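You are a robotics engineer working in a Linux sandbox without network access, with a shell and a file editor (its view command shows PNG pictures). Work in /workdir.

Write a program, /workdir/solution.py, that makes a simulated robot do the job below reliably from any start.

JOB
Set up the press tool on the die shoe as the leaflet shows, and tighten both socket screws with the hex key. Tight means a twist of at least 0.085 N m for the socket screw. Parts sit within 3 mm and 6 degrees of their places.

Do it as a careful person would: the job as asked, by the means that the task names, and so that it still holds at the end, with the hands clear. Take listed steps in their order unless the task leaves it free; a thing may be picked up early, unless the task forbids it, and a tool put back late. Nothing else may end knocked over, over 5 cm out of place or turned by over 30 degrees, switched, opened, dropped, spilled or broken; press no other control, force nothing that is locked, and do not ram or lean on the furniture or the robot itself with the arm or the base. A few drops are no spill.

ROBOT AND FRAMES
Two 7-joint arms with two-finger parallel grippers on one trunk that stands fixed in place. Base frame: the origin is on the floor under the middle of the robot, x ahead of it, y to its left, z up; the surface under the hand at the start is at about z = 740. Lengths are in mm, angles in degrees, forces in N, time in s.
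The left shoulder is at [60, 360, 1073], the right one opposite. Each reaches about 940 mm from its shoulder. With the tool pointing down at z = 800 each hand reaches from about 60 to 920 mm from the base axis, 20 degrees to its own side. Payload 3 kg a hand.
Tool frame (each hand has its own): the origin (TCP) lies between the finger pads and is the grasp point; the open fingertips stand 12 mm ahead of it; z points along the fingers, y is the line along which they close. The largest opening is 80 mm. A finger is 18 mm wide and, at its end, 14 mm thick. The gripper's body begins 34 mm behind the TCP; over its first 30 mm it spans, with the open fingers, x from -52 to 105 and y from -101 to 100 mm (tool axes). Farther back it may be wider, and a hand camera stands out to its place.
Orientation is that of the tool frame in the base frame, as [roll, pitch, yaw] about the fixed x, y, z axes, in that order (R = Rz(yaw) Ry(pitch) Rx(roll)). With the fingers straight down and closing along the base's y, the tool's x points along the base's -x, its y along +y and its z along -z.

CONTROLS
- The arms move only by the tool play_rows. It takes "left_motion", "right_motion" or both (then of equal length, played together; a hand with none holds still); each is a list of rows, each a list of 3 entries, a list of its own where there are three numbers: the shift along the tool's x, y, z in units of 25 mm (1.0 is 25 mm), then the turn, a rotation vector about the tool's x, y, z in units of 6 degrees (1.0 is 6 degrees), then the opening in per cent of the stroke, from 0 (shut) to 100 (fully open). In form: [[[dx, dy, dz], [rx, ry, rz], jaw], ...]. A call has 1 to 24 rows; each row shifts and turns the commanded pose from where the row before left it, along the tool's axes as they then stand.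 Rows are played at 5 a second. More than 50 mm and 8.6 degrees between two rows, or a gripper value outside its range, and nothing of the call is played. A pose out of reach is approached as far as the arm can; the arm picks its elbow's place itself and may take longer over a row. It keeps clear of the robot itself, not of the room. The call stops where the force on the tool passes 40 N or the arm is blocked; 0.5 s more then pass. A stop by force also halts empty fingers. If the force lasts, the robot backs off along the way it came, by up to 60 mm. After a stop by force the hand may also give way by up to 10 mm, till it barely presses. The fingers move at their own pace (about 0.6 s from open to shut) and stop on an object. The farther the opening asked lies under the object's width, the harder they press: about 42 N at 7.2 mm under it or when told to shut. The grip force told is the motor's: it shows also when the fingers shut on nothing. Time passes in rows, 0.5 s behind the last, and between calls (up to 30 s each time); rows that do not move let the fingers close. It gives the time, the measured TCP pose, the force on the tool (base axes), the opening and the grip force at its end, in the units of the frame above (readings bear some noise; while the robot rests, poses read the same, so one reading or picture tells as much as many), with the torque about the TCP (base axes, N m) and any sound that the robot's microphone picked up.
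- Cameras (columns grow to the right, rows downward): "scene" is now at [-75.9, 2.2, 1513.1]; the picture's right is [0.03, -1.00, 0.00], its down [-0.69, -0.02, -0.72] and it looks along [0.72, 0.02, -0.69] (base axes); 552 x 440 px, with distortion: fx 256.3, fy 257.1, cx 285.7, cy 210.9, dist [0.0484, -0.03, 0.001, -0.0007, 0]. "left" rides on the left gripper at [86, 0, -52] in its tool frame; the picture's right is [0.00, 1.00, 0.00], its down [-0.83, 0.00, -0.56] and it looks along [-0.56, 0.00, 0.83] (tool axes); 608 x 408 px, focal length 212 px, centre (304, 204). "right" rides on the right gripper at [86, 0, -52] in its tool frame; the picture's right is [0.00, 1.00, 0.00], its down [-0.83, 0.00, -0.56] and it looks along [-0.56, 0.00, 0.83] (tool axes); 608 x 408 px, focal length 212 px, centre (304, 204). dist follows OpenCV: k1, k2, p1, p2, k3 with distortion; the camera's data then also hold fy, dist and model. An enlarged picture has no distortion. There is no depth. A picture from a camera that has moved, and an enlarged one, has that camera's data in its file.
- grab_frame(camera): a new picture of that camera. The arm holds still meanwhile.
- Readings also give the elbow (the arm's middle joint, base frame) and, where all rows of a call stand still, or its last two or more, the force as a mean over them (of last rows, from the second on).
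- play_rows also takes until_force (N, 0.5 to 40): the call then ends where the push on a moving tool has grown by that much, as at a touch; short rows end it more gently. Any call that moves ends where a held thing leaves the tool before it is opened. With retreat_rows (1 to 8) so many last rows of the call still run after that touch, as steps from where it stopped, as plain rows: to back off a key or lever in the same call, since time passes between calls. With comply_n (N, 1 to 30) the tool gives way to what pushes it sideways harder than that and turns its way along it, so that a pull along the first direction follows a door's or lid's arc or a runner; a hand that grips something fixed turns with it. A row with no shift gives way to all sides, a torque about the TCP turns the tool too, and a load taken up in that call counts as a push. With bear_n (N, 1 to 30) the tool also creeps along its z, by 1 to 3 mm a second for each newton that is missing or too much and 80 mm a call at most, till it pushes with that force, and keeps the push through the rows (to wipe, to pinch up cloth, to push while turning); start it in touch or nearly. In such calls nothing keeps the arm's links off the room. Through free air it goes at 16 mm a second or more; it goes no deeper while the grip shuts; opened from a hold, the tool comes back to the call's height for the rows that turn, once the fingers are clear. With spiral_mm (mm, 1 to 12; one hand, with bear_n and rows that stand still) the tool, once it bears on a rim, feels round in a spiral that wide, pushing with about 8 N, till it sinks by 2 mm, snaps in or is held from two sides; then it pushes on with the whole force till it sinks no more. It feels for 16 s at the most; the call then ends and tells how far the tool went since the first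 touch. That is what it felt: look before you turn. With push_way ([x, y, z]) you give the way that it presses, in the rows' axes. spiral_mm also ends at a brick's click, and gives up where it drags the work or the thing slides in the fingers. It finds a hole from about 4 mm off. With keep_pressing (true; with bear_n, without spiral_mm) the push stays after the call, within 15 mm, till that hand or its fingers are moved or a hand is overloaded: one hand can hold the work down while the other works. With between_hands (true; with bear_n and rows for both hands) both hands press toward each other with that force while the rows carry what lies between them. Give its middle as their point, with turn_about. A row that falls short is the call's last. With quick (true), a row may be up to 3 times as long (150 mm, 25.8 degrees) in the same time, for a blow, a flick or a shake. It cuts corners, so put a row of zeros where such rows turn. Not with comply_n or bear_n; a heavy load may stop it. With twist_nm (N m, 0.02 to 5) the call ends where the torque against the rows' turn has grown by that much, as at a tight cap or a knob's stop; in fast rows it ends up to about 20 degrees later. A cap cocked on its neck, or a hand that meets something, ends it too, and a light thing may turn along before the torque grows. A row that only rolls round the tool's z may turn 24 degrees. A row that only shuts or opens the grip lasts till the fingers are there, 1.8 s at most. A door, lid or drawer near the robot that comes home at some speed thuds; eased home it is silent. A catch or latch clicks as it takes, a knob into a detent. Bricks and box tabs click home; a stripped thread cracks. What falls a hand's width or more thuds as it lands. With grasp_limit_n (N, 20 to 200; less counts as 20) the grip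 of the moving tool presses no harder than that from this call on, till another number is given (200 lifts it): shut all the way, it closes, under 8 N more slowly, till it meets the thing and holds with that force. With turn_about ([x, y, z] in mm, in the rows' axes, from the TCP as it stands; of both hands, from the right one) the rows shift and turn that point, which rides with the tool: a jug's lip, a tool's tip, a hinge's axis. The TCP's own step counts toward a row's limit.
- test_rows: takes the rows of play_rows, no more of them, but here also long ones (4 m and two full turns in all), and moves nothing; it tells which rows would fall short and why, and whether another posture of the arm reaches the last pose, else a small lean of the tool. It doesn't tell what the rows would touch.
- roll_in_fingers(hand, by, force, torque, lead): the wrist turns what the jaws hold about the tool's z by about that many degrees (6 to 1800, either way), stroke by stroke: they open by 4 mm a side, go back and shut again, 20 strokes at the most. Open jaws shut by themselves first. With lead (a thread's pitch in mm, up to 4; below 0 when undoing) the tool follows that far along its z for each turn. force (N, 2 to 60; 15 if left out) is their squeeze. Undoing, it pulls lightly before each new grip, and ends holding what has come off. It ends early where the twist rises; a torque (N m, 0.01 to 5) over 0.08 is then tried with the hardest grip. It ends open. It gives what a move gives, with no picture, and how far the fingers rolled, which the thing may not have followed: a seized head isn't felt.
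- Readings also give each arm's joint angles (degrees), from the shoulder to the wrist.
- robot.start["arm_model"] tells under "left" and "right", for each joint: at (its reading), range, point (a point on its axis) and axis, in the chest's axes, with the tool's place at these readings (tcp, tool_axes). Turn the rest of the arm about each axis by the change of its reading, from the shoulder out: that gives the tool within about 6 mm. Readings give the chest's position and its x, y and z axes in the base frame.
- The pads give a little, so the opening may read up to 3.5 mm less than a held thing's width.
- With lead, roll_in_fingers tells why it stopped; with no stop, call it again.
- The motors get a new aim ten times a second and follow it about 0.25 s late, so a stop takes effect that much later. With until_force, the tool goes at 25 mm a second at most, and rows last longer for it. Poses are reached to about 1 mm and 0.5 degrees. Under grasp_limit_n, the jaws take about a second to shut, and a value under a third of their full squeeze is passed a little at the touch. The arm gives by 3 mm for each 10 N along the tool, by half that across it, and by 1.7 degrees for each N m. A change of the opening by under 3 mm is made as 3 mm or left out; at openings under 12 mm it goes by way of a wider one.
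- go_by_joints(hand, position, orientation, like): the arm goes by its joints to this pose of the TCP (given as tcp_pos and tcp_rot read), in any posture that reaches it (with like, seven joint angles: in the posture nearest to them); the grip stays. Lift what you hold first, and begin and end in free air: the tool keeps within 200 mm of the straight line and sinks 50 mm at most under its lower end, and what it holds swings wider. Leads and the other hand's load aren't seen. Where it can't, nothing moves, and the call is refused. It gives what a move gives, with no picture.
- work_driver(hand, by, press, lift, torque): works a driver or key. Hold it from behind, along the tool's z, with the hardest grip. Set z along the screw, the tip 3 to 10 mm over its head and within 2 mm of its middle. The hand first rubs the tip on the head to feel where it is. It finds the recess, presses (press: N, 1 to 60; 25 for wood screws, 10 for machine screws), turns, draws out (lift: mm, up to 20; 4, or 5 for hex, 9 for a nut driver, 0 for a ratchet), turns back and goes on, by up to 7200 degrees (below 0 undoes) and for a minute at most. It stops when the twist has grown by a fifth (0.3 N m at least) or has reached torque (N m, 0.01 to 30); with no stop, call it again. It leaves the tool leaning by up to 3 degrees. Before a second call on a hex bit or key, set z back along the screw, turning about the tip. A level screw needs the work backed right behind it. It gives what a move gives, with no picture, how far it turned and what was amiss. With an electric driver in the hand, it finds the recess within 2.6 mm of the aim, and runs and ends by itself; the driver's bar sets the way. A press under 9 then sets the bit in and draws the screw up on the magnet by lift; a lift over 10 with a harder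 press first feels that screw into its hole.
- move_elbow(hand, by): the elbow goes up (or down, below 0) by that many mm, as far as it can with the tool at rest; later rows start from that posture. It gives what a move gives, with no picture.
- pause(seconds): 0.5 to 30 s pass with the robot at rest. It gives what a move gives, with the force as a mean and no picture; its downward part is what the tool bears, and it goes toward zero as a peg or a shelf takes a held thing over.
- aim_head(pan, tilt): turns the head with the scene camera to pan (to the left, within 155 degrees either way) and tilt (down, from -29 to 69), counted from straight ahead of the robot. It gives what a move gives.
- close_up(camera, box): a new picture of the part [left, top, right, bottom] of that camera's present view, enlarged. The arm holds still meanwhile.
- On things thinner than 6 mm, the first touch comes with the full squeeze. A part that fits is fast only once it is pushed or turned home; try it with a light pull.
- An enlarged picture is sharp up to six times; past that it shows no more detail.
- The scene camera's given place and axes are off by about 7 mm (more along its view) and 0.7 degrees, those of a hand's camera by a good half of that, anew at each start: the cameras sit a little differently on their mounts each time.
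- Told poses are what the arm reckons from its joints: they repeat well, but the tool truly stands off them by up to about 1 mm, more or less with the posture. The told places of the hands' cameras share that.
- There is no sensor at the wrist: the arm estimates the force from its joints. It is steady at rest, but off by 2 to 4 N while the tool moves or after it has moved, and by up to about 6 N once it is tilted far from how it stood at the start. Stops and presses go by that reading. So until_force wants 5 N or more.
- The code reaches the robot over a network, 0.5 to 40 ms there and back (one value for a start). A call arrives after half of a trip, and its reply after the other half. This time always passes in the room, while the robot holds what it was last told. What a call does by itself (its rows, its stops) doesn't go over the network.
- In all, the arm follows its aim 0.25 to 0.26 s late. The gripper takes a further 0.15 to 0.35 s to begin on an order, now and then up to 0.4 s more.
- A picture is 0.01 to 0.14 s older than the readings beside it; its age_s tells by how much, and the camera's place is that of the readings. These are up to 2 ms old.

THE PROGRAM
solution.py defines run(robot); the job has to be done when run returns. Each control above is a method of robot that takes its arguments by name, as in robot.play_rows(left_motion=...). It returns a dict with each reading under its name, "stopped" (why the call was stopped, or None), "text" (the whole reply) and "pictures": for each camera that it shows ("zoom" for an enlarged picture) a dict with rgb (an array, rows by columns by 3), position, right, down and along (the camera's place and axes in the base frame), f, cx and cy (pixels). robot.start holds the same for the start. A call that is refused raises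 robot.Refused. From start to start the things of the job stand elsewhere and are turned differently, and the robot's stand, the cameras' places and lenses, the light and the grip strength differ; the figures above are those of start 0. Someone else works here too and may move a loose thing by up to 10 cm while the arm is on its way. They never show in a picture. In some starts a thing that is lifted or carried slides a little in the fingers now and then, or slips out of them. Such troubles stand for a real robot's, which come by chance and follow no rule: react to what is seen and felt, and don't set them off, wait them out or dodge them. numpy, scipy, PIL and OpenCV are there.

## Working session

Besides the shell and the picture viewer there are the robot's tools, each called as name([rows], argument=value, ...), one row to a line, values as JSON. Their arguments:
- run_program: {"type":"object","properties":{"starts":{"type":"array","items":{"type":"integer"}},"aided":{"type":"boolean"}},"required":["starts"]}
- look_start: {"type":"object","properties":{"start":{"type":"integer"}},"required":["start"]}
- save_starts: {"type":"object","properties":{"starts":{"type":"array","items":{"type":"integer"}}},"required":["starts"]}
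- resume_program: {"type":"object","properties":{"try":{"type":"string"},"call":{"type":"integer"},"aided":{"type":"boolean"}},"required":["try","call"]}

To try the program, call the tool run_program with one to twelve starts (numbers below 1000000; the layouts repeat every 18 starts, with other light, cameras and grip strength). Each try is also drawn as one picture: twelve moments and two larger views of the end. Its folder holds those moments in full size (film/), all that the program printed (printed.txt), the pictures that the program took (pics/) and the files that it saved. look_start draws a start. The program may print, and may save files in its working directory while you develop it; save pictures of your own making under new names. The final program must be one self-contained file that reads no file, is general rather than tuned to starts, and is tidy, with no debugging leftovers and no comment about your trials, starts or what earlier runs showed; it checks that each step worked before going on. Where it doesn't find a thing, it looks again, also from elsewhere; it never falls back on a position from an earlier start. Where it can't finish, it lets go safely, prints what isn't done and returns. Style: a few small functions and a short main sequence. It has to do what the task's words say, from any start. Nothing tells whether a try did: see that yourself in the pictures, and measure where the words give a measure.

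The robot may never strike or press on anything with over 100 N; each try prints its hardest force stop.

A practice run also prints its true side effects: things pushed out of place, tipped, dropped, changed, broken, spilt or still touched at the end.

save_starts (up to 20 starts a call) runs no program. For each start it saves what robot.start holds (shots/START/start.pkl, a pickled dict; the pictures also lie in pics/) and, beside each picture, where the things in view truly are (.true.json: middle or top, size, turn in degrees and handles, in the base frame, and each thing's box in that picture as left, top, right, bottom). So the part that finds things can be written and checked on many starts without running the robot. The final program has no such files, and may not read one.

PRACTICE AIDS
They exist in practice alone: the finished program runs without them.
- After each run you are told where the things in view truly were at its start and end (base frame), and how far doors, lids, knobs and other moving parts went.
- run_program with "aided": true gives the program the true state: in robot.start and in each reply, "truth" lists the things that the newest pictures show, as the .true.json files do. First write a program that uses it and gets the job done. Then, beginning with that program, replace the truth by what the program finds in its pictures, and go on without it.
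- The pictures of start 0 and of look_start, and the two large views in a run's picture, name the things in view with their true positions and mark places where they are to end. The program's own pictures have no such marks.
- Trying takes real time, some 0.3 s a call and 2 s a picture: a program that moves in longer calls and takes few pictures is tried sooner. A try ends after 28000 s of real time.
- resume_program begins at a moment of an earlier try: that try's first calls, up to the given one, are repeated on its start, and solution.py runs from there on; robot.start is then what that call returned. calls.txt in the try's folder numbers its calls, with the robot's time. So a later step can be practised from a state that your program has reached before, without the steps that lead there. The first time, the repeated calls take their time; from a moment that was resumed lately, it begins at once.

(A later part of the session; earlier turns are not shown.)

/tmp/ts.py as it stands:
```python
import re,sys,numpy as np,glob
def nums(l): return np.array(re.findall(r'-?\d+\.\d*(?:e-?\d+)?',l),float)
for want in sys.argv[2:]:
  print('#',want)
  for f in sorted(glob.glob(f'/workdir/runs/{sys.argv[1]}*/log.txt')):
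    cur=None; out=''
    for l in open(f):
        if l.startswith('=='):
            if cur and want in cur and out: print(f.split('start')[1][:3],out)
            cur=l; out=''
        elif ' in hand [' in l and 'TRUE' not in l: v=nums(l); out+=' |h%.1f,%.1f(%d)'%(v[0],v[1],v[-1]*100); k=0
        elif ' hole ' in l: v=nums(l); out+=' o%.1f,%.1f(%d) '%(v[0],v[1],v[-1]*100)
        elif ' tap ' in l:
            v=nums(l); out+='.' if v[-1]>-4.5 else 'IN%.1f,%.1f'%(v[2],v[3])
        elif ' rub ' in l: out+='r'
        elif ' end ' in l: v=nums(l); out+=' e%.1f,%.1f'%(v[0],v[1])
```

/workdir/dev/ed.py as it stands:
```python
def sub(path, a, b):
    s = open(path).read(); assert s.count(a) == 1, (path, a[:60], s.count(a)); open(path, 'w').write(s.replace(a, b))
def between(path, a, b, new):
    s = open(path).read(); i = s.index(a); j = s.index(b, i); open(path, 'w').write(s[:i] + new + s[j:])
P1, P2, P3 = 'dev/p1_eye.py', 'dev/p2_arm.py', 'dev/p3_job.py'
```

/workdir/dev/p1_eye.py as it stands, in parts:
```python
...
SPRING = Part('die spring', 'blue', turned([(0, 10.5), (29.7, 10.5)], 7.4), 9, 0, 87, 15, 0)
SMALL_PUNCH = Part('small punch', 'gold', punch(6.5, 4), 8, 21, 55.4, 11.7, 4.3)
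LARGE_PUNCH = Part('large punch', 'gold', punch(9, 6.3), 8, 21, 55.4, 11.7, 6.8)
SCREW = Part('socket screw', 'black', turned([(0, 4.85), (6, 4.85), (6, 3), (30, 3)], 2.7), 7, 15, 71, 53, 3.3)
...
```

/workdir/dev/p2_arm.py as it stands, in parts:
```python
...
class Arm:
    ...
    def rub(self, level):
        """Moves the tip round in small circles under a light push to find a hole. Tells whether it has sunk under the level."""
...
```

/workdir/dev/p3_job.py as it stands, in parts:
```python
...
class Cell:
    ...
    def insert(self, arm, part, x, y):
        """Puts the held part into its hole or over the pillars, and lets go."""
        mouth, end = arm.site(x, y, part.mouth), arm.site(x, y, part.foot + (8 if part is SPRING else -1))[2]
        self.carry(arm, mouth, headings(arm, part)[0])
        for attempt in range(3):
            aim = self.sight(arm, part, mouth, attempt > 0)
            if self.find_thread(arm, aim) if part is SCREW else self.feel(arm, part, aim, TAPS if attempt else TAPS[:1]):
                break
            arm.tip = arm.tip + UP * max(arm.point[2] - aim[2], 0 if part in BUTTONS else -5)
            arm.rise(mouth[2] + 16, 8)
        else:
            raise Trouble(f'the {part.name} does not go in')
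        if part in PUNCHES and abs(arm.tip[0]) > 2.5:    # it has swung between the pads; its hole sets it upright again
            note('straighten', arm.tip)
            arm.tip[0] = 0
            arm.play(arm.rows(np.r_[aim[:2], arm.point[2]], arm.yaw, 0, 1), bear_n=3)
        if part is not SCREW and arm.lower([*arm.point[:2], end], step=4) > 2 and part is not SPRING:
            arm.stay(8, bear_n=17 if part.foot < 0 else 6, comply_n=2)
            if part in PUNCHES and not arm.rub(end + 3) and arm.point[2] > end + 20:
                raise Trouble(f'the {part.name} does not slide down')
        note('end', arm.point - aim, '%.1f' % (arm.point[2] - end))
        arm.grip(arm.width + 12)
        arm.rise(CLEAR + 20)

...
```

```bash
cd /workdir; python3 /tmp/ts.py 058 "guide pillar" "small punch" "large punch" "screw" | cut -c1-200 | awk '/^#/ || /\|.*\|/ || /\) \.|r /' ; python3 /tmp/ts.py 058 "die b" "gauge" | cut -c1-200 | awk '/^#/ || /\|.*\|/'; grep -h -B6 -A3 STOP runs/058_start401/log.txt runs/058_start413/log.txt | cut -c1-220; grep -h straighten runs/058*/log.txt
```

```text
# guide pillar
413  |h0.0,-1.2(23) o-0.1,0.4(57) . |h-0.4,0.2(46) o0.2,0.1(59) IN0.0,-0.2 e0.8,-0.2
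507  |h0.0,0.4(43) o0.4,0.2(72) . |h-0.5,0.7(49) o0.3,-0.3(64) IN0.0,0.2 e0.6,0.2
# small punch
413  |h0.2,-0.1(51) o0.9,-0.2(82) IN-0.2,-0.4 e-0.1,-0.3 |h2.0,-0.1(51) o0.1,0.6(57) . |h0.6,-0.1(47) o-0.3,0.1(71) IN0.3,0.2 e0.4,0.1
510  |h0.4,0.0(44) o0.7,1.3(60) . |h0.6,0.3(45) o0.2,0.6(53) IN-0.2,-0.3 e0.3,-0.6
510  |h-0.5,0.2(52) o0.6,1.8(49) . |h-1.5,0.5(47) o-0.1,0.3(51) IN0.2,0.3 e-0.5,0.3 |h0.5,-0.3(50) o-0.2,0.8(79) . |h-0.2,0.1(50) o-0.2,0.6(79) IN-0.1,-0.7 e-0.1,-0.3
# large punch
400  |h0.3,-0.1(55) o-0.1,-0.5(82) . |h-0.2,-0.5(51) o-0.3,-0.1(84) IN-0.1,-0.4 e0.2,0.3
401  |h0.7,-0.7(69) o0.6,1.1(67) . |h0.5,-0.3(69) o0.7,0.8(79) IN-0.1,-0.0 e-0.1,-0.2 |h0.8,-0.6(68) o-0.7,0.5(67) . |h0.5,-0.2(66) o-0.8,0.1(77) IN0.0,-0.1 e0.1,0.3
510  |h1.4,-0.3(54) o-0.2,0.9(66) . |h-0.2,0.0(55) o0.2,0.8(74) IN-0.0,-0.4 e0.2,-0.2
# screw
305  |h0.0,0.5(47) o0.1,0.8(56) IN-0.3,-0.1rrrrr |h1.8,1.3(42) o0.5,-0.4(67) .IN-0.1,-0.8 e-0.5,-0.7
400  |h0.0,0.2(47) o0.1,0.2(60) IN-0.5,0.3r e-0.3,0.6
503  |h0.0,-0.1(42) o-0.8,-0.2(56) IN0.1,0.5r e0.6,0.4
507  |h0.0,0.1(53) o0.6,-0.7(70) IN0.0,0.1r e-0.1,1.0
510  |h0.0,0.1(49) o-0.2,0.0(53) IN-0.9,0.1r e-0.1,0.6
# die b
503  |h0.0,0.2(20) o0.0,0.0(75) . |h-1.8,0.2(53) o-0.2,-0.1(81) IN-0.2,-0.1 e0.2,0.6
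# gauge
305  |h0.0,-0.1(68) o0.1,-0.2(82) . |h2.7,-0.1(69) o-0.2,0.1(81) IN0.1,0.1 e-0.6,-0.4
305  |h0.0,-0.1(38) o0.5,-0.0(80) . |h1.3,-0.5(45) o-0.1,0.8(71) IN-0.1,-0.5 e0.0,-1.1
401  |h0.0,-0.2(47) o0.1,0.2(77) . |h1.8,-0.3(56) o0.5,0.4(75) .IN-0.5,-0.3 e-2.0,-0.4
405  |h0.0,0.3(54) o0.4,0.2(82) . |h-1.0,0.3(74) o-0.2,0.1(82) IN0.4,-0.2 e0.6,-0.1
413  |h0.0,-0.3(63) o-0.1,0.4(72) . |h2.2,-0.1(63) o0.2,0.3(74) IN-0.7,-0.1 e-1.2,-0.2
502  |h0.0,-0.3(68) o-0.6,0.1(82) . |h1.6,-0.2(53) o-0.1,0.6(83) ....IN-0.6,-0.8 e-0.4,-0.4
507  |h0.0,-0.0(61) o0.3,0.3(51) . |h-0.8,-0.0(76) o0.5,0.5(55) ..IN1.6,-0.2 e2.1,-0.3
511  |h0.0,-0.2(43) o0.4,0.4(79) . |h0.8,-0.2(47) o0.3,0.4(71) .IN-0.6,-0.1 e-0.5,-0.0
   224 TRUE in hand gauge pin [-0.4  1.  18.1] 1 w 7.0
   226 TRUE in hand gauge pin [ 0.5  0.4 18.9] 1 w 7.0
   226 in hand [ 1.81 -0.31 35.8 ] [ 0.  -0.  35.8] [ 0. 90.] 0.57
   226 hole [ 0.54  0.38 -0.25] 0.75
   229 tap [0. 0.] [-0.1  -0.07  2.05]
   232 tap [1. 0.] [-0.49 -0.33 -6.57]
   234 STOP stopped in row 5 (right hand): the force on the tool passed its limit at 40 N (the readings are from after the stop); the commanded pose is now the me 
   234 end [ -1.99  -0.37 -12.47] 2.3
   237 q right [45.3, 36.6, -26.5, 99.2, 20.4, 49.3, 9.6] [677.5, -110.5, 881.7]
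   240 placed [ 0.47 -0.37 -0.06  0.    0.  ] 0.71
--
   172 hole [ 0.19 -0.18 -0.52] 0.86
   176 tap [0. 0.] [ 0.01  0.88 -4.57]
   178 end [ 0.01  1.33 -7.17] 7.3
   182 q right [50.1, 50.0, -25.3, 75.5, 22.7, 59.3, 21.0] [688.0, 35.3, 881.8]
   185 placed [-0.57  0.2   7.38  0.    0.  ] 0.61
   186 q right [35.9, 67.2, -8.5, 39.8, 8.1, 73.4, -59.6] [737.4, 70.3, 882.0]
   190 STOP stopped in row 2 (right hand): the force on the tool passed its limit at 40 N (the readings are from after the stop); the commanded pose is now the me 
   190 press [-0.23  0.06 -7.47]
   193 q right [48.0, 49.4, -22.4, 75.3, 19.4, 59.2, 22.9] [688.2, 34.8, 882.4]
   196 placed [ 0.62 -0.13 -0.13  0.    0.  ] 0.47
```

```bash
cd /workdir && for r in 057 058; do echo "run $r"; for f in runs/${r}_*/log.txt; do awk '/^==/{p=($0 ~ /punch.,/)} p && /placed/{printf "%s ", $0}' $f | sed 's/placed//g; s/  */ /g; s/ 0\. 0\. *\]/]/g' ; echo; done; done; awk '/^==/{p=($0 ~ /large punch/)} p' runs/058_start401/log.txt | cut -c1-200
```

```text
run 057
 525 [ 0.62 -0.23 0.27] 0.64 549 [ 1.12 -0.02 -0.24] 0.62 617 [ 0.78 -0.27 0.31] 0.58 
 367 [-0.54 -0.63 0.23] 0.65 391 [-0.02 -1.71 -0.23] 0.64 495 [ 1.42 2.38 41.81] 0.14 529 [-0.12 -0.56 0.05] 0.59 
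 558 [ 0.1 0.82 37.62] 0.13 605 [-0.14 1.14 0.36] 0.68 
 540 [ 0.63 -0.25 0.2] 0.60 566 [1.55 0.23 0.27] 0.66 590 [ 1.58 -0.01 -0.15] 0.63 
 495 [-0.61 0.46 0.25] 0.62 528 [0.15 0.21 0.45] 0.58 553 [-0.45 0.57 1.5] 0.50 575 [0.21 0.47 0.27] 0.59 
 616 [ 0.73 -0.99 -0.04] 0.70 706 [ 0.68 -0.43 -0.23] 0.67 730 [ 0.81 -0.65 -0.83] 0.56 
 515 [0.76 0.93 4.86] 0.12 586 [-0.19 -1.29 -0.03] 0.66 632 [ 0.47 -1.14 -0.73] 0.72 656 [ 0.51 -1.14 -0.48] 0.67 
 481 [-1.34 0.45 1.9] 0.54 511 [-0.86 0.87 0.96] 0.60 543 [1.44 0.33 0.5] 0.58 576 [ 0.89 -0.55 0.37] 0.62 
 430 [0.53 0.1 0.27] 0.73 454 [ 1.55 0.02 -0.01] 0.60 560 [-0.58 0.53 -4.59] 0.09 592 [ 1.59 0.39 -0.18] 0.69 
 466 [0.6 0.16 0.64] 0.64 490 [ 0.9 -0.51 0.31] 0.67 514 [0.71 0.53 0.11] 0.64 
 487 [-0.82 0.1 0.38] 0.54 512 [-0.54 0.26 1.5] 0.47 540 [-0.35 0.01 1.42] 0.51 644 [-0.87 -2.5 48.03] 0.13 676 [0.58 0.15 0.47] 0.59 
 436 [-0.27 -0.67 -0.67] 0.51 474 [ 0.39 -0.05 -0.91] 0.70 498 [ 0.29 -0.25 -0.82] 0.56 
run 058
 504 [-0.03 -0.5 0.42] 0.54 533 [0.18 1.1 0.2] 0.64 558 [-0.11 0.89 0.65] 0.56 
 412 [ 0.28 -1.25 0.63] 0.55 436 [ 0.45 -1.08 0.96] 0.67 470 [ 0.44 -0.16 0.93] 0.52 
 417 [0.28 0.07 1.05] 0.50 444 [0.72 0.32 1.16] 0.53 477 [-0.17 0.62 1.51] 0.60 506 [-1.07 -0.06 1.] 0.70 
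 401 [-0.51 0.65 0.65] 0.67 427 [-0.18 1.12 0.62] 0.57 451 [-0.84 1.21 0.89] 0.67 
 495 [ 0.35 -0.94 0.59] 0.66 521 [-0.08 -0.78 1.6] 0.50 549 [ 0.09 -0. 0.79] 0.66 573 [ 0.28 -0.34 0.54] 0.58 
 449 [-1.12 0.33 1.] 0.56 474 [0.05 0.28 0.57] 0.60 500 [0.24 0.08 1.15] 0.54 
 459 [ 0.05 -0.27 0.95] 0.68 492 [-0.32 -0.2 0.72] 0.68 518 [-0.43 -0.39 1.02] 0.67 
 546 [0.26 0.93 0.6] 0.67 570 [ 1.48 0.65 -0.41] 0.67 615 [1.14 0.43 0.15] 0.67 
 437 [0.64 0.37 0.89] 0.65 469 [-1.01 -0.04 1.84] 0.48 497 [-0.01 0.54 0.7] 0.56 529 [0.12 0.56 0.69] 0.51 
 443 [-0.32 -0.03 0.44] 0.65 468 [-0.75 -0.03 0.93] 0.65 493 [-1.08 0.68 0.92] 0.60 
== 444 t 742.7 ('large punch', 0, 0)
   444 grasps [26, 25, 25]
   449 q right [44.3, 27.4, -37.8, 125.4, 28.5, 35.7, -104.0] [611.1, -308.5, 847.9]
   450 inspect [ 610.66 -308.36  771.78    0.     90.  ] [('large punch', [610.9, -308.5, 770.6, 0.0, 90.0], 0.55)]
   450 grasps [26, 25, 25]
   450 grasp right [ 610.86 -308.47  800.57] 90 32
   452 short 0.3
   453 carry [[610.0, -308.0], [611.0, -236.0], [613.0, -143.0], [588.0, -30.0], [688.0, -30.0]] [9, 9, 9, 9, 9, 9, 9, 9, 9, 35, 35, 35, 27, 19, 11, 9, 9, 9, 26, 48, 70, 92, 64, 9, 9]
   455 q right [62.8, 51.9, -46.9, 84.8, 40.6, 61.5, 7.4] [687.9, -29.6, 886.4]
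   457 TRUE in hand large punch [ 0.6  0.6 29.7] 1 w 17.0
   459 TRUE in hand large punch [-1.2  0.1 30.2] 1 w 17.0
   459 in hand [ 0.65 -0.71 56.32] [ 0.   -0.   56.32] [ 0. 90.] 0.69
   459 hole [ 0.64  1.09 -0.62] 0.67
   462 tap [0. 0.] [ 0.78  0.3  -0.1 ]
   465 TRUE in hand large punch [ 0.1  1.3 30. ] 1 w 17.0
   467 TRUE in hand large punch [-0.4  0.3 29.7] 0 w 17.0
   467 in hand [ 0.52 -0.26 56.22] [ 0.65 -0.   56.22] [ 0. 90.] 0.69
   467 hole [ 0.7   0.83 -0.24] 0.79
   470 tap [0. 0.] [-0.08 -0.01 -9.17]
   471 end [ -0.07  -0.21 -43.38] 1.1
   477 placed [-0.17  0.62  1.51  0.    0.  ] 0.60
   477 grasps [26, 25, 25]
   477 grasp right [687.89 -29.82 837.21] 90 32
   479 short -0.1
   481 carry [[688.0, -30.0], [645.0, -34.0], [634.0, -34.0], [588.0, -30.0], [688.0, -30.0]] [19, 19, 74, 66, 92, 84, 76, 68, 60, 52, 48, 70, 92, 64, 64, 9, 9]
   485 TRUE in hand large punch [-0.2  1.3 31. ] 1 w 17.0
   488 TRUE in hand large punch [-1.2 -0.2 30.8] 1 w 17.0
   488 in hand [ 0.84 -0.56 55.99] [ 0.   -0.   55.99] [ 0. 90.] 0.68
   488 hole [-0.7   0.49 -0.73] 0.67
   491 tap [0. 0.] [ 0.53 -0.48  0.84]
   494 TRUE in hand large punch [-0.2  1.  30.5] 0 w 17.0
   496 TRUE in hand large punch [-1.  -0.  31.2] 1 w 17.0
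   496 in hand [ 0.46 -0.23 56.83] [ 0.84  0.   56.83] [ 0. 90.] 0.66
   496 hole [-0.8   0.05 -0.34] 0.77
   499 tap [0. 0.] [ 0.02 -0.06 -8.78]
   500 end [  0.12   0.33 -42.89] 1.5
   506 placed [-1.07 -0.06  1.    0.    0.  ] 0.70
```

```bash
cd /workdir && for r in 053 054 057 058; do echo "run $r"; for f in runs/${r}_*/log.txt; do awk '/^==/{p=($0 ~ /punch.,/)} p && / end /{printf "%s ", $NF} p && / rub /{printf "r%s ", $NF}' $f ; echo -n "| "; done; echo; done; for part in "small die" "large die" gauge pillar stripper spring "punch plate" "shank plate" screw; do python3 - "$part" <<'EOF'
import sys,glob,re,numpy as np
z=[];s=[]
for f in glob.glob('/workdir/runs/05[78]*/log.txt'):
    p=False
    for l in open(f):
        if l.startswith('=='): p=sys.argv[1] in l
        elif p and ' placed ' in l:
            v=np.array(re.findall(r'-?\d+\.\d*',l),float)
            if v[-1]>.2: z.append(v[2]); s.append(v[-1])
z=np.array(z); print(sys.argv[1],len(z),'z pct',np.percentile(z,[0,10,50,90,100]).round(1),'n>1.5',(z>1.5).sum(),np.sort(z[z>1.2]).round(1)[:8],'score',np.sort(s)[:5])
EOF
done
```

```text
run 053
1.0 1.4 0.6 | 0.7 4.1 0.6 | 1.2 0.5 0.3 | 0.2 0.2 0.8 | 
run 054
0.7 | 
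run 057
1.6 1.4 2.5 | 1.4 1.5 0.5 | r22.63] r22.52] r22.52] r22.42] r22.22] 25.2 r22.98] r16.78] r12.08] r6.28] r1.78] 2.5 | 1.0 0.8 1.0 | 0.7 1.9 0.9 2.4 | 0.7 0.8 0.8 | r14.02] r12.42] r12.22] r11.12] r9.32] 11.9 r] 1.6 1.4 1.0 | 2.3 2.6 1.8 1.9 | 1.5 0.9 1.4 | 1.8 1.2 1.0 | 0.6 0.9 1.3 0.8 | 1.3 1.0 0.4 | 
run 058
0.9 2.0 1.2 | 1.4 1.5 0.5 | 1.4 1.6 1.1 1.5 | 1.0 1.9 1.3 | 1.0 1.8 1.1 1.0 | 1.5 1.8 2.9 | 1.7 2.0 2.1 | 2.3 1.6 0.8 | 1.6 0.9 1.3 1.1 | 0.5 0.9 1.5 | 
small die 87 z pct [-5.5  0.1  1.2  7.5  8.3] n>1.5 41 [1.2 1.4 1.5 1.6 1.7 2.  2.8 3.7] score [0.26 0.26 0.26 0.27 0.28]
large die 43 z pct [-0.6  0.2  1.3  7.3  7.9] n>1.5 21 [1.3 1.3 1.5 2.6 2.8 3.  3.  3.2] score [0.24 0.3  0.31 0.33 0.33]
gauge 46 z pct [-0.8 -0.1  0.4  1.1  1.7] n>1.5 2 [1.5 1.6 1.7] score [0.56 0.57 0.57 0.58 0.58]
pillar 46 z pct [-1.  -0.3  0.4  1.   2. ] n>1.5 2 [1.3 1.7 2. ] score [0.42 0.44 0.47 0.48 0.5 ]
stripper 22 z pct [0.1 0.1 0.5 0.8 1.3] n>1.5 0 [1.3] score [0.39 0.43 0.46 0.48 0.49]
spring 44 z pct [-1.9 -1.3 -0.3  0.3  0.9] n>1.5 0 [] score [0.41 0.42 0.43 0.44 0.44]
punch plate 22 z pct [-0.8 -0.6 -0.2  0.1  0.5] n>1.5 0 [] score [0.43 0.43 0.45 0.49 0.5 ]
shank plate 21 z pct [-0.9 -0.7 -0.4 -0.1  0.2] n>1.5 0 [] score [0.31 0.36 0.37 0.39 0.39]
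screw 43 z pct [-2.2 -0.7 -0.2  0.6  1.5] n>1.5 0 [1.3 1.5] score [0.36 0.37 0.37 0.38 0.39]
```

```bash
cd /workdir && cat > /tmp/e.py <<'EOF'
import sys; sys.path.insert(0,'dev')
from ed import *
sub(P1, "55.4, 11.7, 4.3)", "55.4, 12.3, 4.3)")
sub(P1, "55.4, 11.7, 6.8)", "55.4, 12.3, 6.8)")
sub(P3, "arm.rub(end + 3)", "arm.rub(end + 2.5)")
EOF
python3 /tmp/e.py && python3 dev/final.py && python3 dev/smoke.py c13 2>&1 | tail -5 && mkdir -p dev/bak/c14 && cp dev/p1_eye.py dev/p2_arm.py dev/p3_job.py solution.py dev/bak/c14/; python3 -m pyflakes solution.py 2>&1 | head; awk 'length>128' solution.py
```

```text
1158 lines, widest 130
  reply = self.robot.play_rows(**{self.side + '_motion': rows[i:i + 24]}, **options)
the gauge pin does not show in the right hand; the guide pillar does not show in the right hand; 
the gauge pin does not show in the right hand; the guide pillar does not show in the right hand; 
(964,) (964,) 65.96980862966723
Not finished: the die shoe is not in sight. Steps left: fit the small die button, fit the small die button, fit the large die button, fit the gauge pin, fit the gauge pin, fit the guide pillar, fit the guide pillar, fit the stripper plate, fit the die spring, fit the die spring, fit the punch plate, fit the small punch, fit the small punch, fit the large punch, fit the shank plate, fit the socket screw, fit the socket screw, tighten the screws.
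python3.13: No module named pyflakes
SHOE_HOLES = np.array([(58, 0, 6.15), (26, 0, 8.7), (0, 0, 11.2), (-26, 0, 8.7), (-58, 0, 6.15), (45, -40, 4.2), (-45, -40, 4.2)])
            yield from ((thing.top + 21 * UP, yaw, 20, -abs(arm.wrap(yaw)) / 100) for yaw in thing.pose[3] + np.array([90, -90]))
        boxes = np.vstack([hand(arm.width) - [arm.tip[0], arm.tip[0], 0, 2 * lean - arm.tip[2]], [-arm.load[0], *arm.load, -sag]])
        """The part once it sits at its place, or None if it isn't there. One that stands proud is pushed home or put in anew."""
        """Sets the key into the screw head and turns it by up to four flats. Returns the head's place and whether it resisted."""
```

run_program(starts=[600,601,602,603,604,605,606,607,608,609,610,611])

```text
start 600: the program ran to its end; ended at 1429 s after 811 calls; force stops 0; side effects: none; picture: runs/059_start600/film.png
truly, at the start (base frame, mm): large die button middle [589.0, -265.0, 778.0], turned -166.0 degrees; large punch middle [661.0, -258.0, 771.0], turned -90.0 degrees; small die button middle [782.0, -163.0, 778.0], turned -42.0 degrees; small punch middle [661.0, -148.0, 771.0], turned -90.0 degrees; small die button middle [620.0, -214.0, 778.0], turned -34.0 degrees; small punch middle [661.0, -203.0, 771.0], turned -90.0 degrees; guide pillar middle [817.0, -203.0, 800.0], turned -90.0 degrees; gauge pin middle [583.0, -313.0, 764.0], turned -90.0 degrees; die spring middle [731.0, -222.0, 781.0], turned 96.0 degrees; guide pillar middle [817.0, -258.0, 800.0], turned -90.0 degrees; gauge pin middle [661.0, -313.0, 764.0], turned -90.0 degrees; die spring middle [587.0, -157.0, 781.0], turned -75.0 degrees; stripper plate middle [703.0, 260.0, 764.0], turned -90.0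 degrees; punch plate middle [618.0, 260.0, 767.0], turned -90.0 degrees; shank plate middle [788.0, 260.0, 778.0], turned -90.0 degrees; socket screw middle [739.0, -258.0, 766.0], turned -90.0 degrees
truly, at the end (base frame, mm): large die button middle [738.0, 20.0, 766.0], turned -166.0 degrees; large punch middle [738.0, 21.0, 806.0], turned -91.0 degrees; small die button middle [738.0, -6.0, 766.0], turned -45.0 degrees; small punch middle [738.0, -6.0, 806.0], turned -91.0 degrees; small die button middle [738.0, 46.0, 766.0], turned -45.0 degrees; small punch middle [738.0, 46.0, 806.0], turned -90.0 degrees; guide pillar middle [737.0, -38.0, 800.0], turned -91.0 degrees; die spring middle [738.0, 78.0, 798.0], turned 96.0 degrees; guide pillar middle [739.0, 78.0, 800.0], turned -93.0 degrees; gauge pin middle [778.0, -25.0, 773.0], turned 180.0 degrees; die spring middle [737.0, -37.0, 798.0], turned -75.0 degrees; stripper plate middle [738.0, 21.0, 780.0], turned -90.0 degrees; punch plate middle [738.0, 20.0, 818.0], turned -91.0 degrees; shank plate middle [738.0, 20.0, 848.0], turned -92.0 degrees; socket screw middle [737.0, -21.0, 830.0], turned -169.0 degrees; socket screw middle [738.0, 61.0, 830.0], turned 123.0 degrees
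The press tool is set up and both screws are tight.

start 601: the program ran to its end; ended at 1719 s after 934 calls; force stops 0; side effects: none; picture: runs/059_start601/film.png
truly, at the start (base frame, mm): large die button middle [768.0, -167.0, 778.0], turned -31.0 degrees; large punch middle [661.0, -258.0, 771.0], turned -90.0 degrees; small die button middle [699.0, -179.0, 778.0], turned -143.0 degrees; small punch middle [661.0, -148.0, 771.0], turned -90.0 degrees; small die button middle [587.0, -152.0, 778.0], turned -56.0 degrees; small punch middle [661.0, -203.0, 771.0], turned -90.0 degrees; guide pillar middle [817.0, -203.0, 800.0], turned -90.0 degrees; gauge pin middle [583.0, -313.0, 764.0], turned -90.0 degrees; die spring middle [775.0, -269.0, 781.0], turned 18.0 degrees; guide pillar middle [817.0, -258.0, 800.0], turned -90.0 degrees; gauge pin middle [661.0, -313.0, 764.0], turned -90.0 degrees; die spring middle [845.0, -130.0, 781.0], turned -32.0 degrees; stripper plate middle [703.0, 260.0, 764.0], turned -90.0 degrees; punch plate middle [618.0, 260.0, 767.0], turned -90.0 degrees; shank plate middle [788.0, 260.0, 778.0], turned -90.0 degrees; socket screw middle [739.0, -258.0, 766.0], turned -90.0 degrees
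truly, at the end (base frame, mm): large die button middle [738.0, 20.0, 766.0], turned -43.0 degrees; large punch middle [738.0, 21.0, 806.0], turned -92.0 degrees; small die button middle [738.0, 46.0, 766.0], turned -143.0 degrees; small punch middle [738.0, -6.0, 806.0], turned -85.0 degrees; small die button middle [738.0, -6.0, 766.0], turned -56.0 degrees; small punch middle [739.0, 46.0, 806.0], turned 31.0 degrees; guide pillar middle [739.0, 78.0, 800.0], turned -94.0 degrees; gauge pin middle [778.0, -25.0, 773.0], turned -180.0 degrees; die spring middle [738.0, -37.0, 798.0], turned 22.0 degrees; guide pillar middle [737.0, -37.0, 800.0], turned -91.0 degrees; gauge pin middle [778.0, 65.0, 773.0], turned -89.0 degrees; die spring middle [739.0, 78.0, 798.0], turned 54.0 degrees; stripper plate middle [738.0, 20.0, 780.0], turned -91.0 degrees; punch plate middle [738.0, 20.0, 818.0], turned -91.0 degrees; shank plate middle [738.0, 21.0, 848.0], turned -92.0 degrees; socket screw middle [738.0, -21.0, 830.0], turned 10.0 degrees
large die button: it slipped out of the fingers; looking again
large die button: it slipped out of the fingers; looking again
small punch: it slipped out of the fingers; looking again
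The press tool is set up and both screws are tight.

start 602: the program ran to its end; ended at 1537 s after 857 calls; force stops 0; side effects: none; picture: runs/059_start602/film.png
truly, at the start (base frame, mm): large die button middle [679.0, -222.0, 778.0], turned 167.0 degrees; large punch middle [611.0, -258.0, 771.0], turned -90.0 degrees; small die button middle [570.0, -200.0, 778.0], turned 40.0 degrees; small punch middle [611.0, -148.0, 771.0], turned -90.0 degrees; small die button middle [532.0, -156.0, 778.0], turned 143.0 degrees; small punch middle [611.0, -203.0, 771.0], turned -90.0 degrees; guide pillar middle [767.0, -203.0, 800.0], turned -90.0 degrees; gauge pin middle [533.0, -313.0, 764.0], turned -90.0 degrees; die spring middle [668.0, -173.0, 781.0], turned 178.0 degrees; guide pillar middle [767.0, -258.0, 800.0], turned -90.0 degrees; gauge pin middle [611.0, -313.0, 764.0], turned -90.0 degrees; die spring middle [536.0, -267.0, 781.0], turned 140.0 degrees; stripper plate middle [653.0, 260.0, 764.0], turned -90.0 degrees; punch plate middle [568.0, 260.0, 767.0], turned -90.0 degrees; shank plate middle [738.0, 260.0, 778.0], turned -90.0 degrees; socket screw middle [689.0, -258.0, 766.0], turned -90.0 degrees
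truly, at the end (base frame, mm): large die button middle [688.0, 20.0, 766.0], turned -109.0 degrees; large punch middle [688.0, 21.0, 806.0], turned -89.0 degrees; small die button middle [688.0, -6.0, 766.0], turned 8.0 degrees; small punch middle [688.0, -5.0, 806.0], turned -103.0 degrees; small die button middle [688.0, 46.0, 766.0], turned 114.0 degrees; small punch middle [688.0, 47.0, 806.0], turned -81.0 degrees; guide pillar middle [687.0, -37.0, 800.0], turned -81.0 degrees; die spring middle [687.0, -37.0, 798.0], turned -179.0 degrees; guide pillar middle [689.0, 79.0, 800.0], turned -93.0 degrees; die spring middle [689.0, 79.0, 798.0], turned 149.0 degrees; stripper plate middle [688.0, 20.0, 780.0], turned -91.0 degrees; punch plate middle [688.0, 21.0, 818.0], turned -91.0 degrees; shank plate middle [688.0, 21.0, 848.0], turned -92.0 degrees; socket screw middle [687.0, -20.0, 830.0], turned -149.0 degrees; socket screw middle [689.0, 62.0, 830.0], turned 145.0 degrees; spindle washer middle [538.0, 460.0, 763.0], turned -90.0 degrees
small die button: it slipped out of the fingers; looking again
The press tool is set up and both screws are tight.

start 603: the program ran to its end; ended at 1619 s after 881 calls; force stops 1, the hardest at 40 N; side effects: none; picture: runs/059_start603/film.png
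truly, at the start (base frame, mm): large die button middle [469.0, -263.0, 778.0], turned 180.0 degrees; large punch middle [561.0, -358.0, 771.0], turned -90.0 degrees; small die button middle [658.0, -258.0, 778.0], turned 126.0 degrees; small punch middle [561.0, -248.0, 771.0], turned -90.0 degrees; small die button middle [515.0, -280.0, 778.0], turned -20.0 degrees; small punch middle [561.0, -303.0, 771.0], turned -90.0 degrees; guide pillar middle [717.0, -303.0, 800.0], turned -90.0 degrees; gauge pin middle [483.0, -413.0, 764.0], turned -90.0 degrees; die spring middle [657.0, -298.0, 781.0], turned -169.0 degrees; guide pillar middle [717.0, -358.0, 800.0], turned -90.0 degrees; gauge pin middle [561.0, -413.0, 764.0], turned -90.0 degrees; die spring middle [499.0, -367.0, 781.0], turned -168.0 degrees; stripper plate middle [603.0, 160.0, 764.0], turned -90.0 degrees; punch plate middle [518.0, 160.0, 767.0], turned -90.0 degrees; shank plate middle [688.0, 160.0, 778.0], turned -90.0 degrees; socket screw middle [639.0, -358.0, 766.0], turned -90.0 degrees
truly, at the end (base frame, mm): large die button middle [638.0, -80.0, 766.0], turned 179.0 degrees; large punch middle [638.0, -81.0, 806.0], turned -91.0 degrees; small die button middle [638.0, -106.0, 766.0], turned 126.0 degrees; small punch middle [638.0, -55.0, 806.0], turned -91.0 degrees; small die button middle [638.0, -54.0, 766.0], turned 36.0 degrees; small punch middle [637.0, -107.0, 806.0], turned -91.0 degrees; guide pillar middle [638.0, -138.0, 800.0], turned 169.0 degrees; die spring middle [638.0, -138.0, 798.0], turned -169.0 degrees; guide pillar middle [638.0, -22.0, 800.0], turned -102.0 degrees; gauge pin middle [678.0, -125.0, 773.0], turned 180.0 degrees; die spring middle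 [638.0, -22.0, 798.0], turned 21.0 degrees; stripper plate middle [638.0, -80.0, 781.0], turned -90.0 degrees; punch plate middle [638.0, -81.0, 818.0], turned -91.0 degrees; shank plate middle [638.0, -81.0, 848.0], turned -90.0 degrees; socket screw middle [637.0, -122.0, 830.0], turned -161.0 degrees; socket screw middle [638.0, -40.0, 830.0], turned -158.0 degrees
guide pillar: it slipped out of the fingers; looking again
die spring: it slipped out of the fingers; looking again
die spring: it slipped out of the fingers; looking again
The press tool is set up and both screws are tight.

start 604: the program ran to its end; ended at 1655 s after 883 calls; force stops 0; side effects: die key on the floor; picture: runs/059_start604/film.png
truly, at the start (base frame, mm): large die button middle [524.0, -400.0, 778.0], turned 59.0 degrees; large punch middle [561.0, -358.0, 771.0], turned -90.0 degrees; small die button middle [711.0, -248.0, 778.0], turned -3.0 degrees; small punch middle [561.0, -248.0, 771.0], turned -90.0 degrees; small die button middle [506.0, -319.0, 778.0], turned 137.0 degrees; small punch middle [561.0, -303.0, 771.0], turned -90.0 degrees; guide pillar middle [717.0, -303.0, 800.0], turned -90.0 degrees; gauge pin middle [483.0, -413.0, 764.0], turned -90.0 degrees; die spring middle [519.0, -259.0, 781.0], turned -168.0 degrees; guide pillar middle [717.0, -358.0, 800.0], turned -90.0 degrees; gauge pin middle [561.0, -413.0, 764.0], turned -90.0 degrees; die spring middle [674.0, -287.0, 781.0], turned -80.0 degrees; stripper plate middle [603.0, 160.0, 764.0], turned -90.0 degrees; punch plate middle [518.0, 160.0, 767.0], turned -90.0 degrees; shank plate middle [688.0, 160.0, 778.0], turned -90.0 degrees; socket screw middle [639.0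, -358.0, 766.0], turned -90.0 degrees
truly, at the end (base frame, mm): large die button middle [638.0, -80.0, 766.0], turned 55.0 degrees; large punch middle [638.0, -80.0, 806.0], turned -91.0 degrees; small die button middle [638.0, -106.0, 766.0], turned 38.0 degrees; small punch middle [638.0, -105.0, 806.0], turned -91.0 degrees; small die button middle [638.0, -54.0, 766.0], turned 135.0 degrees; small punch middle [639.0, -54.0, 806.0], turned -92.0 degrees; guide pillar middle [638.0, -138.0, 800.0], turned -99.0 degrees; die spring middle [638.0, -137.0, 798.0], turned -148.0 degrees; guide pillar middle [639.0, -22.0, 800.0], turned -90.0 degrees; gauge pin middle [678.0, -125.0, 773.0], turned -180.0 degrees; die spring middle [639.0, -21.0, 798.0], turned -80.0 degrees; stripper plate middle [638.0, -80.0, 780.0], turned -91.0 degrees; punch plate middle [638.0, -80.0, 818.0], turned -91.0 degrees; shank plate middle [639.0, -80.0, 848.0], turned -91.0 degrees; socket screw middle [639.0, -39.0, 830.0], turned -134.0 degrees; socket screw middle [637.0, -121.0, 830.0], turned 138.0 degrees
hex key: it slipped out of the fingers; trying again
Not finished: the hex key is not in sight. Steps left: none.

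start 605: the program ran to its end; ended at 1395 s after 797 calls; force stops 0; side effects: none; picture: runs/059_start605/film.png
truly, at the start (base frame, mm): large die button middle [605.0, -239.0, 778.0], turned -67.0 degrees; large punch middle [661.0, -258.0, 771.0], turned -90.0 degrees; small die button middle [589.0, -177.0, 778.0], turned -39.0 degrees; small punch middle [661.0, -148.0, 771.0], turned -90.0 degrees; small die button middle [631.0, -151.0, 778.0], turned -91.0 degrees; small punch middle [661.0, -203.0, 771.0], turned -90.0 degrees; guide pillar middle [817.0, -203.0, 800.0], turned -90.0 degrees; gauge pin middle [583.0, -313.0, 764.0], turned -90.0 degrees; die spring middle [716.0, -198.0, 781.0], turned 152.0 degrees; guide pillar middle [817.0, -258.0, 800.0], turned -90.0 degrees; gauge pin middle [661.0, -313.0, 764.0], turned -90.0 degrees; die spring middle [775.0, -174.0, 781.0], turned -14.0 degrees; stripper plate middle [703.0, 260.0, 764.0], turned -90.0 degrees; punch plate middle [618.0, 260.0, 767.0], turned -90.0 degrees; shank plate middle [788.0, 260.0, 778.0], turned -90.0 degrees; socket screw middle [739.0, -258.0, 766.0], turned -90.0 degrees
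truly, at the end (base frame, mm): large die button middle [738.0, 20.0, 766.0], turned -82.0 degrees; large punch middle [738.0, 20.0, 806.0], turned -91.0 degrees; small die button middle [738.0, 46.0, 766.0], turned -40.0 degrees; small punch middle [738.0, -6.0, 806.0], turned -91.0 degrees; small die button middle [738.0, -5.0, 766.0], turned -37.0 degrees; small punch middle [739.0, 47.0, 806.0], turned -91.0 degrees; guide pillar middle [737.0, -38.0, 800.0], turned -90.0 degrees; gauge pin middle [778.0, -25.0, 773.0], turned -180.0 degrees; die spring middle [739.0, 79.0, 798.0], turned 160.0 degrees; guide pillar middle [739.0, 78.0, 800.0], turned -90.0 degrees; gauge pin middle [778.0, 65.0, 773.0], turned -91.0 degrees; die spring middle [738.0, -37.0, 798.0], turned -15.0 degrees; stripper plate middle [738.0, 20.0, 780.0], turned -91.0 degrees; punch plate middle [738.0, 20.0, 818.0], turned -91.0 degrees; shank plate middle [738.0, 21.0, 848.0], turned -91.0 degrees; socket screw middle [738.0, -21.0, 830.0], turned -147.0 degrees
The press tool is set up and both screws are tight.

start 606: the program ran to its end; ended at 1393 s after 796 calls; force stops 0; side effects: none; picture: runs/059_start606/film.png
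truly, at the start (base frame, mm): large die button middle [652.0, -233.0, 778.0], turned 47.0 degrees; large punch middle [611.0, -208.0, 771.0], turned -90.0 degrees; small die button middle [571.0, -111.0, 778.0], turned 145.0 degrees; small punch middle [611.0, -98.0, 771.0], turned -90.0 degrees; small die button middle [651.0, -121.0, 778.0], turned -86.0 degrees; small punch middle [611.0, -153.0, 771.0], turned -90.0 degrees; guide pillar middle [767.0, -153.0, 800.0], turned -90.0 degrees; gauge pin middle [533.0, -263.0, 764.0], turned -90.0 degrees; die spring middle [711.0, -119.0, 781.0], turned -146.0 degrees; guide pillar middle [767.0, -208.0, 800.0], turned -90.0 degrees; gauge pin middle [611.0, -263.0, 764.0], turned -90.0 degrees; die spring middle [650.0, -160.0, 781.0], turned -83.0 degrees; stripper plate middle [653.0, 310.0, 764.0], turned -90.0 degrees; punch plate middle [568.0, 310.0, 767.0], turned -90.0 degrees; shank plate middle [738.0, 310.0, 778.0], turned -90.0 degrees; socket screw middle [689.0, -208.0, 766.0], turned -90.0 degrees
truly, at the end (base frame, mm): large die button middle [688.0, 70.0, 766.0], turned 38.0 degrees; large punch middle [688.0, 71.0, 806.0], turned -91.0 degrees; small die button middle [688.0, 96.0, 766.0], turned 165.0 degrees; small punch middle [687.0, 45.0, 806.0], turned -92.0 degrees; small die button middle [688.0, 44.0, 766.0], turned -86.0 degrees; small punch middle [688.0, 97.0, 806.0], turned -92.0 degrees; guide pillar middle [687.0, 12.0, 800.0], turned -91.0 degrees; gauge pin middle [728.0, 115.0, 773.0], turned -90.0 degrees; die spring middle [688.0, 12.0, 798.0], turned -148.0 degrees; guide pillar middle [689.0, 128.0, 800.0], turned -82.0 degrees; gauge pin middle [728.0, 25.0,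 773.0], turned -174.0 degrees; die spring middle [689.0, 128.0, 798.0], turned -117.0 degrees; stripper plate middle [688.0, 70.0, 780.0], turned -90.0 degrees; punch plate middle [688.0, 70.0, 818.0], turned -91.0 degrees; shank plate middle [689.0, 70.0, 848.0], turned -92.0 degrees; socket screw middle [687.0, 29.0, 830.0], turned -179.0 degrees
The press tool is set up and both screws are tight.

start 607: the program ran to its end; ended at 2170 s after 1171 calls; force stops 0; side effects: none; picture: runs/059_start607/film.png
truly, at the start (base frame, mm): large die button middle [650.0, -184.0, 778.0], turned 171.0 degrees; large punch middle [611.0, -258.0, 771.0], turned -90.0 degrees; small die button middle [532.0, -188.0, 778.0], turned -92.0 degrees; small punch middle [611.0, -148.0, 771.0], turned -90.0 degrees; small die button middle [699.0, -160.0, 778.0], turned -25.0 degrees; small punch middle [611.0, -203.0, 771.0], turned -90.0 degrees; guide pillar middle [767.0, -203.0, 800.0], turned -90.0 degrees; gauge pin middle [533.0, -313.0, 764.0], turned -90.0 degrees; die spring middle [743.0, -154.0, 781.0], turned 96.0 degrees; guide pillar middle [767.0, -258.0, 800.0], turned -90.0 degrees; gauge pin middle [611.0, -313.0, 764.0], turned -90.0 degrees; die spring middle [573.0, -198.0, 781.0], turned -55.0 degrees; stripper plate middle [653.0, 260.0, 764.0], turned -90.0 degrees; punch plate middle [568.0, 260.0, 767.0], turned -90.0 degrees; shank plate middle [738.0, 260.0, 778.0], turned -90.0 degrees; socket screw middle [689.0, -258.0, 766.0], turned -90.0 degrees
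truly, at the end (base frame, mm): large die button middle [688.0, 20.0, 766.0], turned -180.0 degrees; large punch middle [688.0, 21.0, 806.0], turned -110.0 degrees; small die button middle [688.0, 46.0, 766.0], turned -168.0 degrees; small punch middle [687.0, -6.0, 806.0], turned -92.0 degrees; small die button middle [688.0, -6.0, 766.0], turned 44.0 degrees; small punch middle [688.0, 46.0, 806.0], turned -92.0 degrees; guide pillar middle [687.0, -38.0, 800.0], turned -101.0 degrees; die spring middle [687.0, -37.0, 798.0], turned 95.0 degrees; guide pillar middle [689.0, 78.0, 800.0], turned -80.0 degrees; die spring middle [689.0, 78.0, 798.0], turned -86.0 degrees; stripper plate middle [688.0, 21.0, 781.0], turned -90.0 degrees; punch plate middle [688.0, 20.0, 818.0], turned -92.0 degrees; shank plate middle [687.0, 21.0, 848.0], turned -91.0 degrees; socket screw middle [686.0, -21.0, 830.0], turned -143.0 degrees; socket screw middle [689.0, 61.0, 830.0], turned -18.0 degrees; spindle washer middle [538.0, 460.0, 763.0], turned -90.0 degrees
small die button: it slipped out of the fingers; looking again
large punch: it slipped out of the fingers; looking again
socket screw: it slipped out of the fingers; looking again
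hex key: the key sticks in the screw; trying again
hex key: the right arm did not get to [691.  61. 863.]; trying again
The press tool is set up and both screws are tight.

start 608: the program ran to its end; ended at 1403 s after 797 calls; force stops 0; side effects: none; picture: runs/059_start608/film.png
truly, at the start (base frame, mm): large die button middle [698.0, -183.0, 778.0], turned -83.0 degrees; large punch middle [611.0, -258.0, 771.0], turned -90.0 degrees; small die button middle [578.0, -181.0, 778.0], turned 58.0 degrees; small punch middle [611.0, -148.0, 771.0], turned -90.0 degrees; small die button middle [642.0, -315.0, 778.0], turned -161.0 degrees; small punch middle [611.0, -203.0, 771.0], turned -90.0 degrees; guide pillar middle [767.0, -203.0, 800.0], turned -90.0 degrees; gauge pin middle [533.0, -313.0, 764.0], turned -90.0 degrees; die spring middle [731.0, -273.0, 781.0], turned -105.0 degrees; guide pillar middle [767.0, -258.0, 800.0], turned -90.0 degrees; gauge pin middle [611.0, -313.0, 764.0], turned -90.0 degrees; die spring middle [577.0, -307.0, 781.0], turned -51.0 degrees; stripper plate middle [653.0, 260.0, 764.0], turned -90.0 degrees; punch plate middle [568.0, 260.0, 767.0], turned -90.0 degrees; shank plate middle [738.0, 260.0, 778.0], turned -90.0 degrees; socket screw middle [689.0, -258.0, 766.0], turned -90.0 degrees
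truly, at the end (base frame, mm): large die button middle [688.0, 20.0, 766.0], turned -103.0 degrees; large punch middle [687.0, 21.0, 806.0], turned -92.0 degrees; small die button middle [688.0, -6.0, 766.0], turned 58.0 degrees; small punch middle [687.0, -5.0, 806.0], turned -87.0 degrees; small die button middle [688.0, 46.0, 766.0], turned -136.0 degrees; small punch middle [688.0, 47.0, 806.0], turned -88.0 degrees; guide pillar middle [687.0, -38.0, 800.0], turned -101.0 degrees; gauge pin middle [728.0, 65.0, 773.0], turned -142.0 degrees; die spring middle [687.0, -38.0, 798.0], turned -105.0 degrees; guide pillar middle [689.0, 78.0, 800.0], turned -102.0 degrees; gauge pin middle [728.0, -25.0, 773.0], turned 125.0 degrees; die spring middle [689.0, 78.0, 798.0], turned -52.0 degrees; stripper plate middle [688.0, 20.0, 780.0], turned -91.0 degrees; punch plate middle [688.0, 21.0, 818.0], turned -91.0 degrees; shank plate middle [688.0, 20.0, 848.0], turned -93.0 degrees; socket screw middle [687.0, -20.0, 830.0], turned 120.0 degrees
The press tool is set up and both screws are tight.

start 609: the program ran to its end; ended at 1495 s after 834 calls; force stops 0; side effects: none; picture: runs/059_start609/film.png
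truly, at the start (base frame, mm): large die button middle [649.0, -261.0, 778.0], turned -114.0 degrees; large punch middle [561.0, -358.0, 771.0], turned -90.0 degrees; small die button middle [706.0, -255.0, 778.0], turned -177.0 degrees; small punch middle [561.0, -248.0, 771.0], turned -90.0 degrees; small die button middle [518.0, -295.0, 778.0], turned -148.0 degrees; small punch middle [561.0, -303.0, 771.0], turned -90.0 degrees; guide pillar middle [717.0, -303.0, 800.0], turned -90.0 degrees; gauge pin middle [483.0, -413.0, 764.0], turned -90.0 degrees; die spring middle [505.0, -250.0, 781.0], turned 14.0 degrees; guide pillar middle [717.0, -358.0, 800.0], turned -90.0 degrees; gauge pin middle [561.0, -413.0, 764.0], turned -90.0 degrees; die spring middle [510.0, -374.0, 781.0], turned 137.0 degrees; stripper plate middle [603.0, 160.0, 764.0], turned -90.0 degrees; punch plate middle [518.0, 160.0, 767.0], turned -90.0 degrees; shank plate middle [688.0, 160.0, 778.0], turned -90.0 degrees; socket screw middle [639.0, -358.0, 766.0], turned -90.0 degrees
truly, at the end (base frame, mm): large die button middle [638.0, -80.0, 766.0], turned -165.0 degrees; large punch middle [638.0, -80.0, 806.0], turned -87.0 degrees; small die button middle [638.0, -106.0, 766.0], turned -153.0 degrees; small punch middle [638.0, -106.0, 806.0], turned -94.0 degrees; small die button middle [638.0, -54.0, 766.0], turned -166.0 degrees; small punch middle [638.0, -53.0, 806.0], turned -79.0 degrees; guide pillar middle [638.0, -138.0, 800.0], turned -98.0 degrees; die spring middle [637.0, -138.0, 798.0], turned 26.0 degrees; guide pillar middle [638.0, -22.0, 800.0], turned -84.0 degrees; gauge pin middle [678.0, -125.0, 773.0], turned -180.0 degrees; die spring middle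 [638.0, -22.0, 798.0], turned 137.0 degrees; stripper plate middle [638.0, -80.0, 781.0], turned -90.0 degrees; punch plate middle [638.0, -79.0, 818.0], turned -90.0 degrees; shank plate middle [638.0, -80.0, 848.0], turned -90.0 degrees; socket screw middle [638.0, -120.0, 830.0], turned -160.0 degrees; socket screw middle [638.0, -38.0, 830.0], turned 169.0 degrees
large die button: it slipped out of the fingers; looking again
The press tool is set up and both screws are tight.

start 610: the program ran to its end; ended at 1415 s after 804 calls; force stops 0; side effects: none; picture: runs/059_start610/film.png
truly, at the start (base frame, mm): large die button middle [575.0, -180.0, 778.0], turned -83.0 degrees; large punch middle [611.0, -258.0, 771.0], turned -90.0 degrees; small die button middle [576.0, -298.0, 778.0], turned 109.0 degrees; small punch middle [611.0, -148.0, 771.0], turned -90.0 degrees; small die button middle [649.0, -213.0, 778.0], turned -66.0 degrees; small punch middle [611.0, -203.0, 771.0], turned -90.0 degrees; guide pillar middle [767.0, -203.0, 800.0], turned -90.0 degrees; gauge pin middle [533.0, -313.0, 764.0], turned -90.0 degrees; die spring middle [551.0, -250.0, 781.0], turned -153.0 degrees; guide pillar middle [767.0, -258.0, 800.0], turned -90.0 degrees; gauge pin middle [611.0, -313.0, 764.0], turned -90.0 degrees; die spring middle [700.0, -193.0, 781.0], turned 120.0 degrees; stripper plate middle [653.0, 260.0, 764.0], turned -90.0 degrees; punch plate middle [570.0, 260.0, 767.0], turned -89.0 degrees; shank plate middle [738.0, 260.0, 778.0], turned -90.0 degrees; socket screw middle [689.0, -258.0, 766.0], turned -90.0 degrees
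truly, at the end (base frame, mm): large die button middle [688.0, 20.0, 766.0], turned -81.0 degrees; large punch middle [688.0, 21.0, 806.0], turned -91.0 degrees; small punch middle [688.0, -5.0, 806.0], turned -92.0 degrees; small die button middle [688.0, 46.0, 766.0], turned -92.0 degrees; small punch middle [689.0, 47.0, 806.0], turned -91.0 degrees; guide pillar middle [687.0, -38.0, 800.0], turned -90.0 degrees; die spring middle [688.0, -38.0, 798.0], turned -159.0 degrees; guide pillar middle [689.0, 78.0, 800.0], turned -89.0 degrees; die spring middle [689.0, 78.0, 798.0], turned 118.0 degrees; stripper plate middle [688.0, 20.0, 780.0], turned -90.0 degrees; punch plate middle [688.0, 21.0, 818.0], turned -91.0 degrees; shank plate middle [688.0, 20.0, 848.0], turned -92.0 degrees; socket screw middle [688.0, -20.0, 830.0], turned -130.0 degrees; socket screw middle [689.0, 62.0, 830.0], turned 156.0 degrees; spindle washer middle [538.0, 460.0, 763.0], turned -90.0 degrees; wing nut middle [593.0, 495.0, 762.0], turned -90.0 degrees
The press tool is set up and both screws are tight.

start 611: the program ran to its end; ended at 1725 s after 957 calls; force stops 1, the hardest at 40 N; side effects: none; picture: runs/059_start611/film.png
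truly, at the start (base frame, mm): large die button middle [605.0, -158.0, 778.0], turned -90.0 degrees; large punch middle [661.0, -208.0, 771.0], turned -90.0 degrees; small die button middle [699.0, -193.0, 778.0], turned 134.0 degrees; small punch middle [661.0, -98.0, 771.0], turned -90.0 degrees; small die button middle [763.0, -179.0, 778.0], turned -3.0 degrees; small punch middle [661.0, -153.0, 771.0], turned -90.0 degrees; guide pillar middle [817.0, -153.0, 800.0], turned -90.0 degrees; gauge pin middle [583.0, -263.0, 764.0], turned -90.0 degrees; die spring middle [792.0, -93.0, 781.0], turned 9.0 degrees; guide pillar middle [817.0, -208.0, 800.0], turned -90.0 degrees; gauge pin middle [661.0, -263.0, 764.0], turned -90.0 degrees; die spring middle [616.0, -112.0, 781.0], turned -175.0 degrees; stripper plate middle [703.0, 310.0, 764.0], turned -90.0 degrees; punch plate middle [618.0, 310.0, 767.0], turned -90.0 degrees; shank plate middle [788.0, 310.0, 778.0], turned -90.0 degrees; socket screw middle [739.0, -208.0, 766.0], turned -90.0 degrees
truly, at the end (base frame, mm): large die button middle [738.0, 70.0, 766.0], turned -90.0 degrees; large punch middle [739.0, 70.0, 806.0], turned -88.0 degrees; small die button middle [738.0, 44.0, 766.0], turned -90.0 degrees; small punch middle [739.0, 44.0, 806.0], turned -87.0 degrees; small die button middle [738.0, 96.0, 766.0], turned -81.0 degrees; small punch middle [739.0, 96.0, 806.0], turned -83.0 degrees; guide pillar middle [739.0, 128.0, 800.0], turned -79.0 degrees; gauge pin middle [778.0, 25.0, 773.0], turned 8.0 degrees; die spring middle [738.0, 127.0, 798.0], turned 21.0 degrees; guide pillar middle [739.0, 12.0, 800.0], turned -93.0 degrees; gauge pin middle [778.0, 115.0, 773.0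], turned -90.0 degrees; die spring middle [739.0, 12.0, 798.0], turned -173.0 degrees; stripper plate middle [739.0, 70.0, 781.0], turned -90.0 degrees; punch plate middle [739.0, 70.0, 818.0], turned -90.0 degrees; shank plate middle [739.0, 70.0, 848.0], turned -90.0 degrees; socket screw middle [739.0, 29.0, 830.0], turned -147.0 degrees
The press tool is set up and both screws are tight.
```

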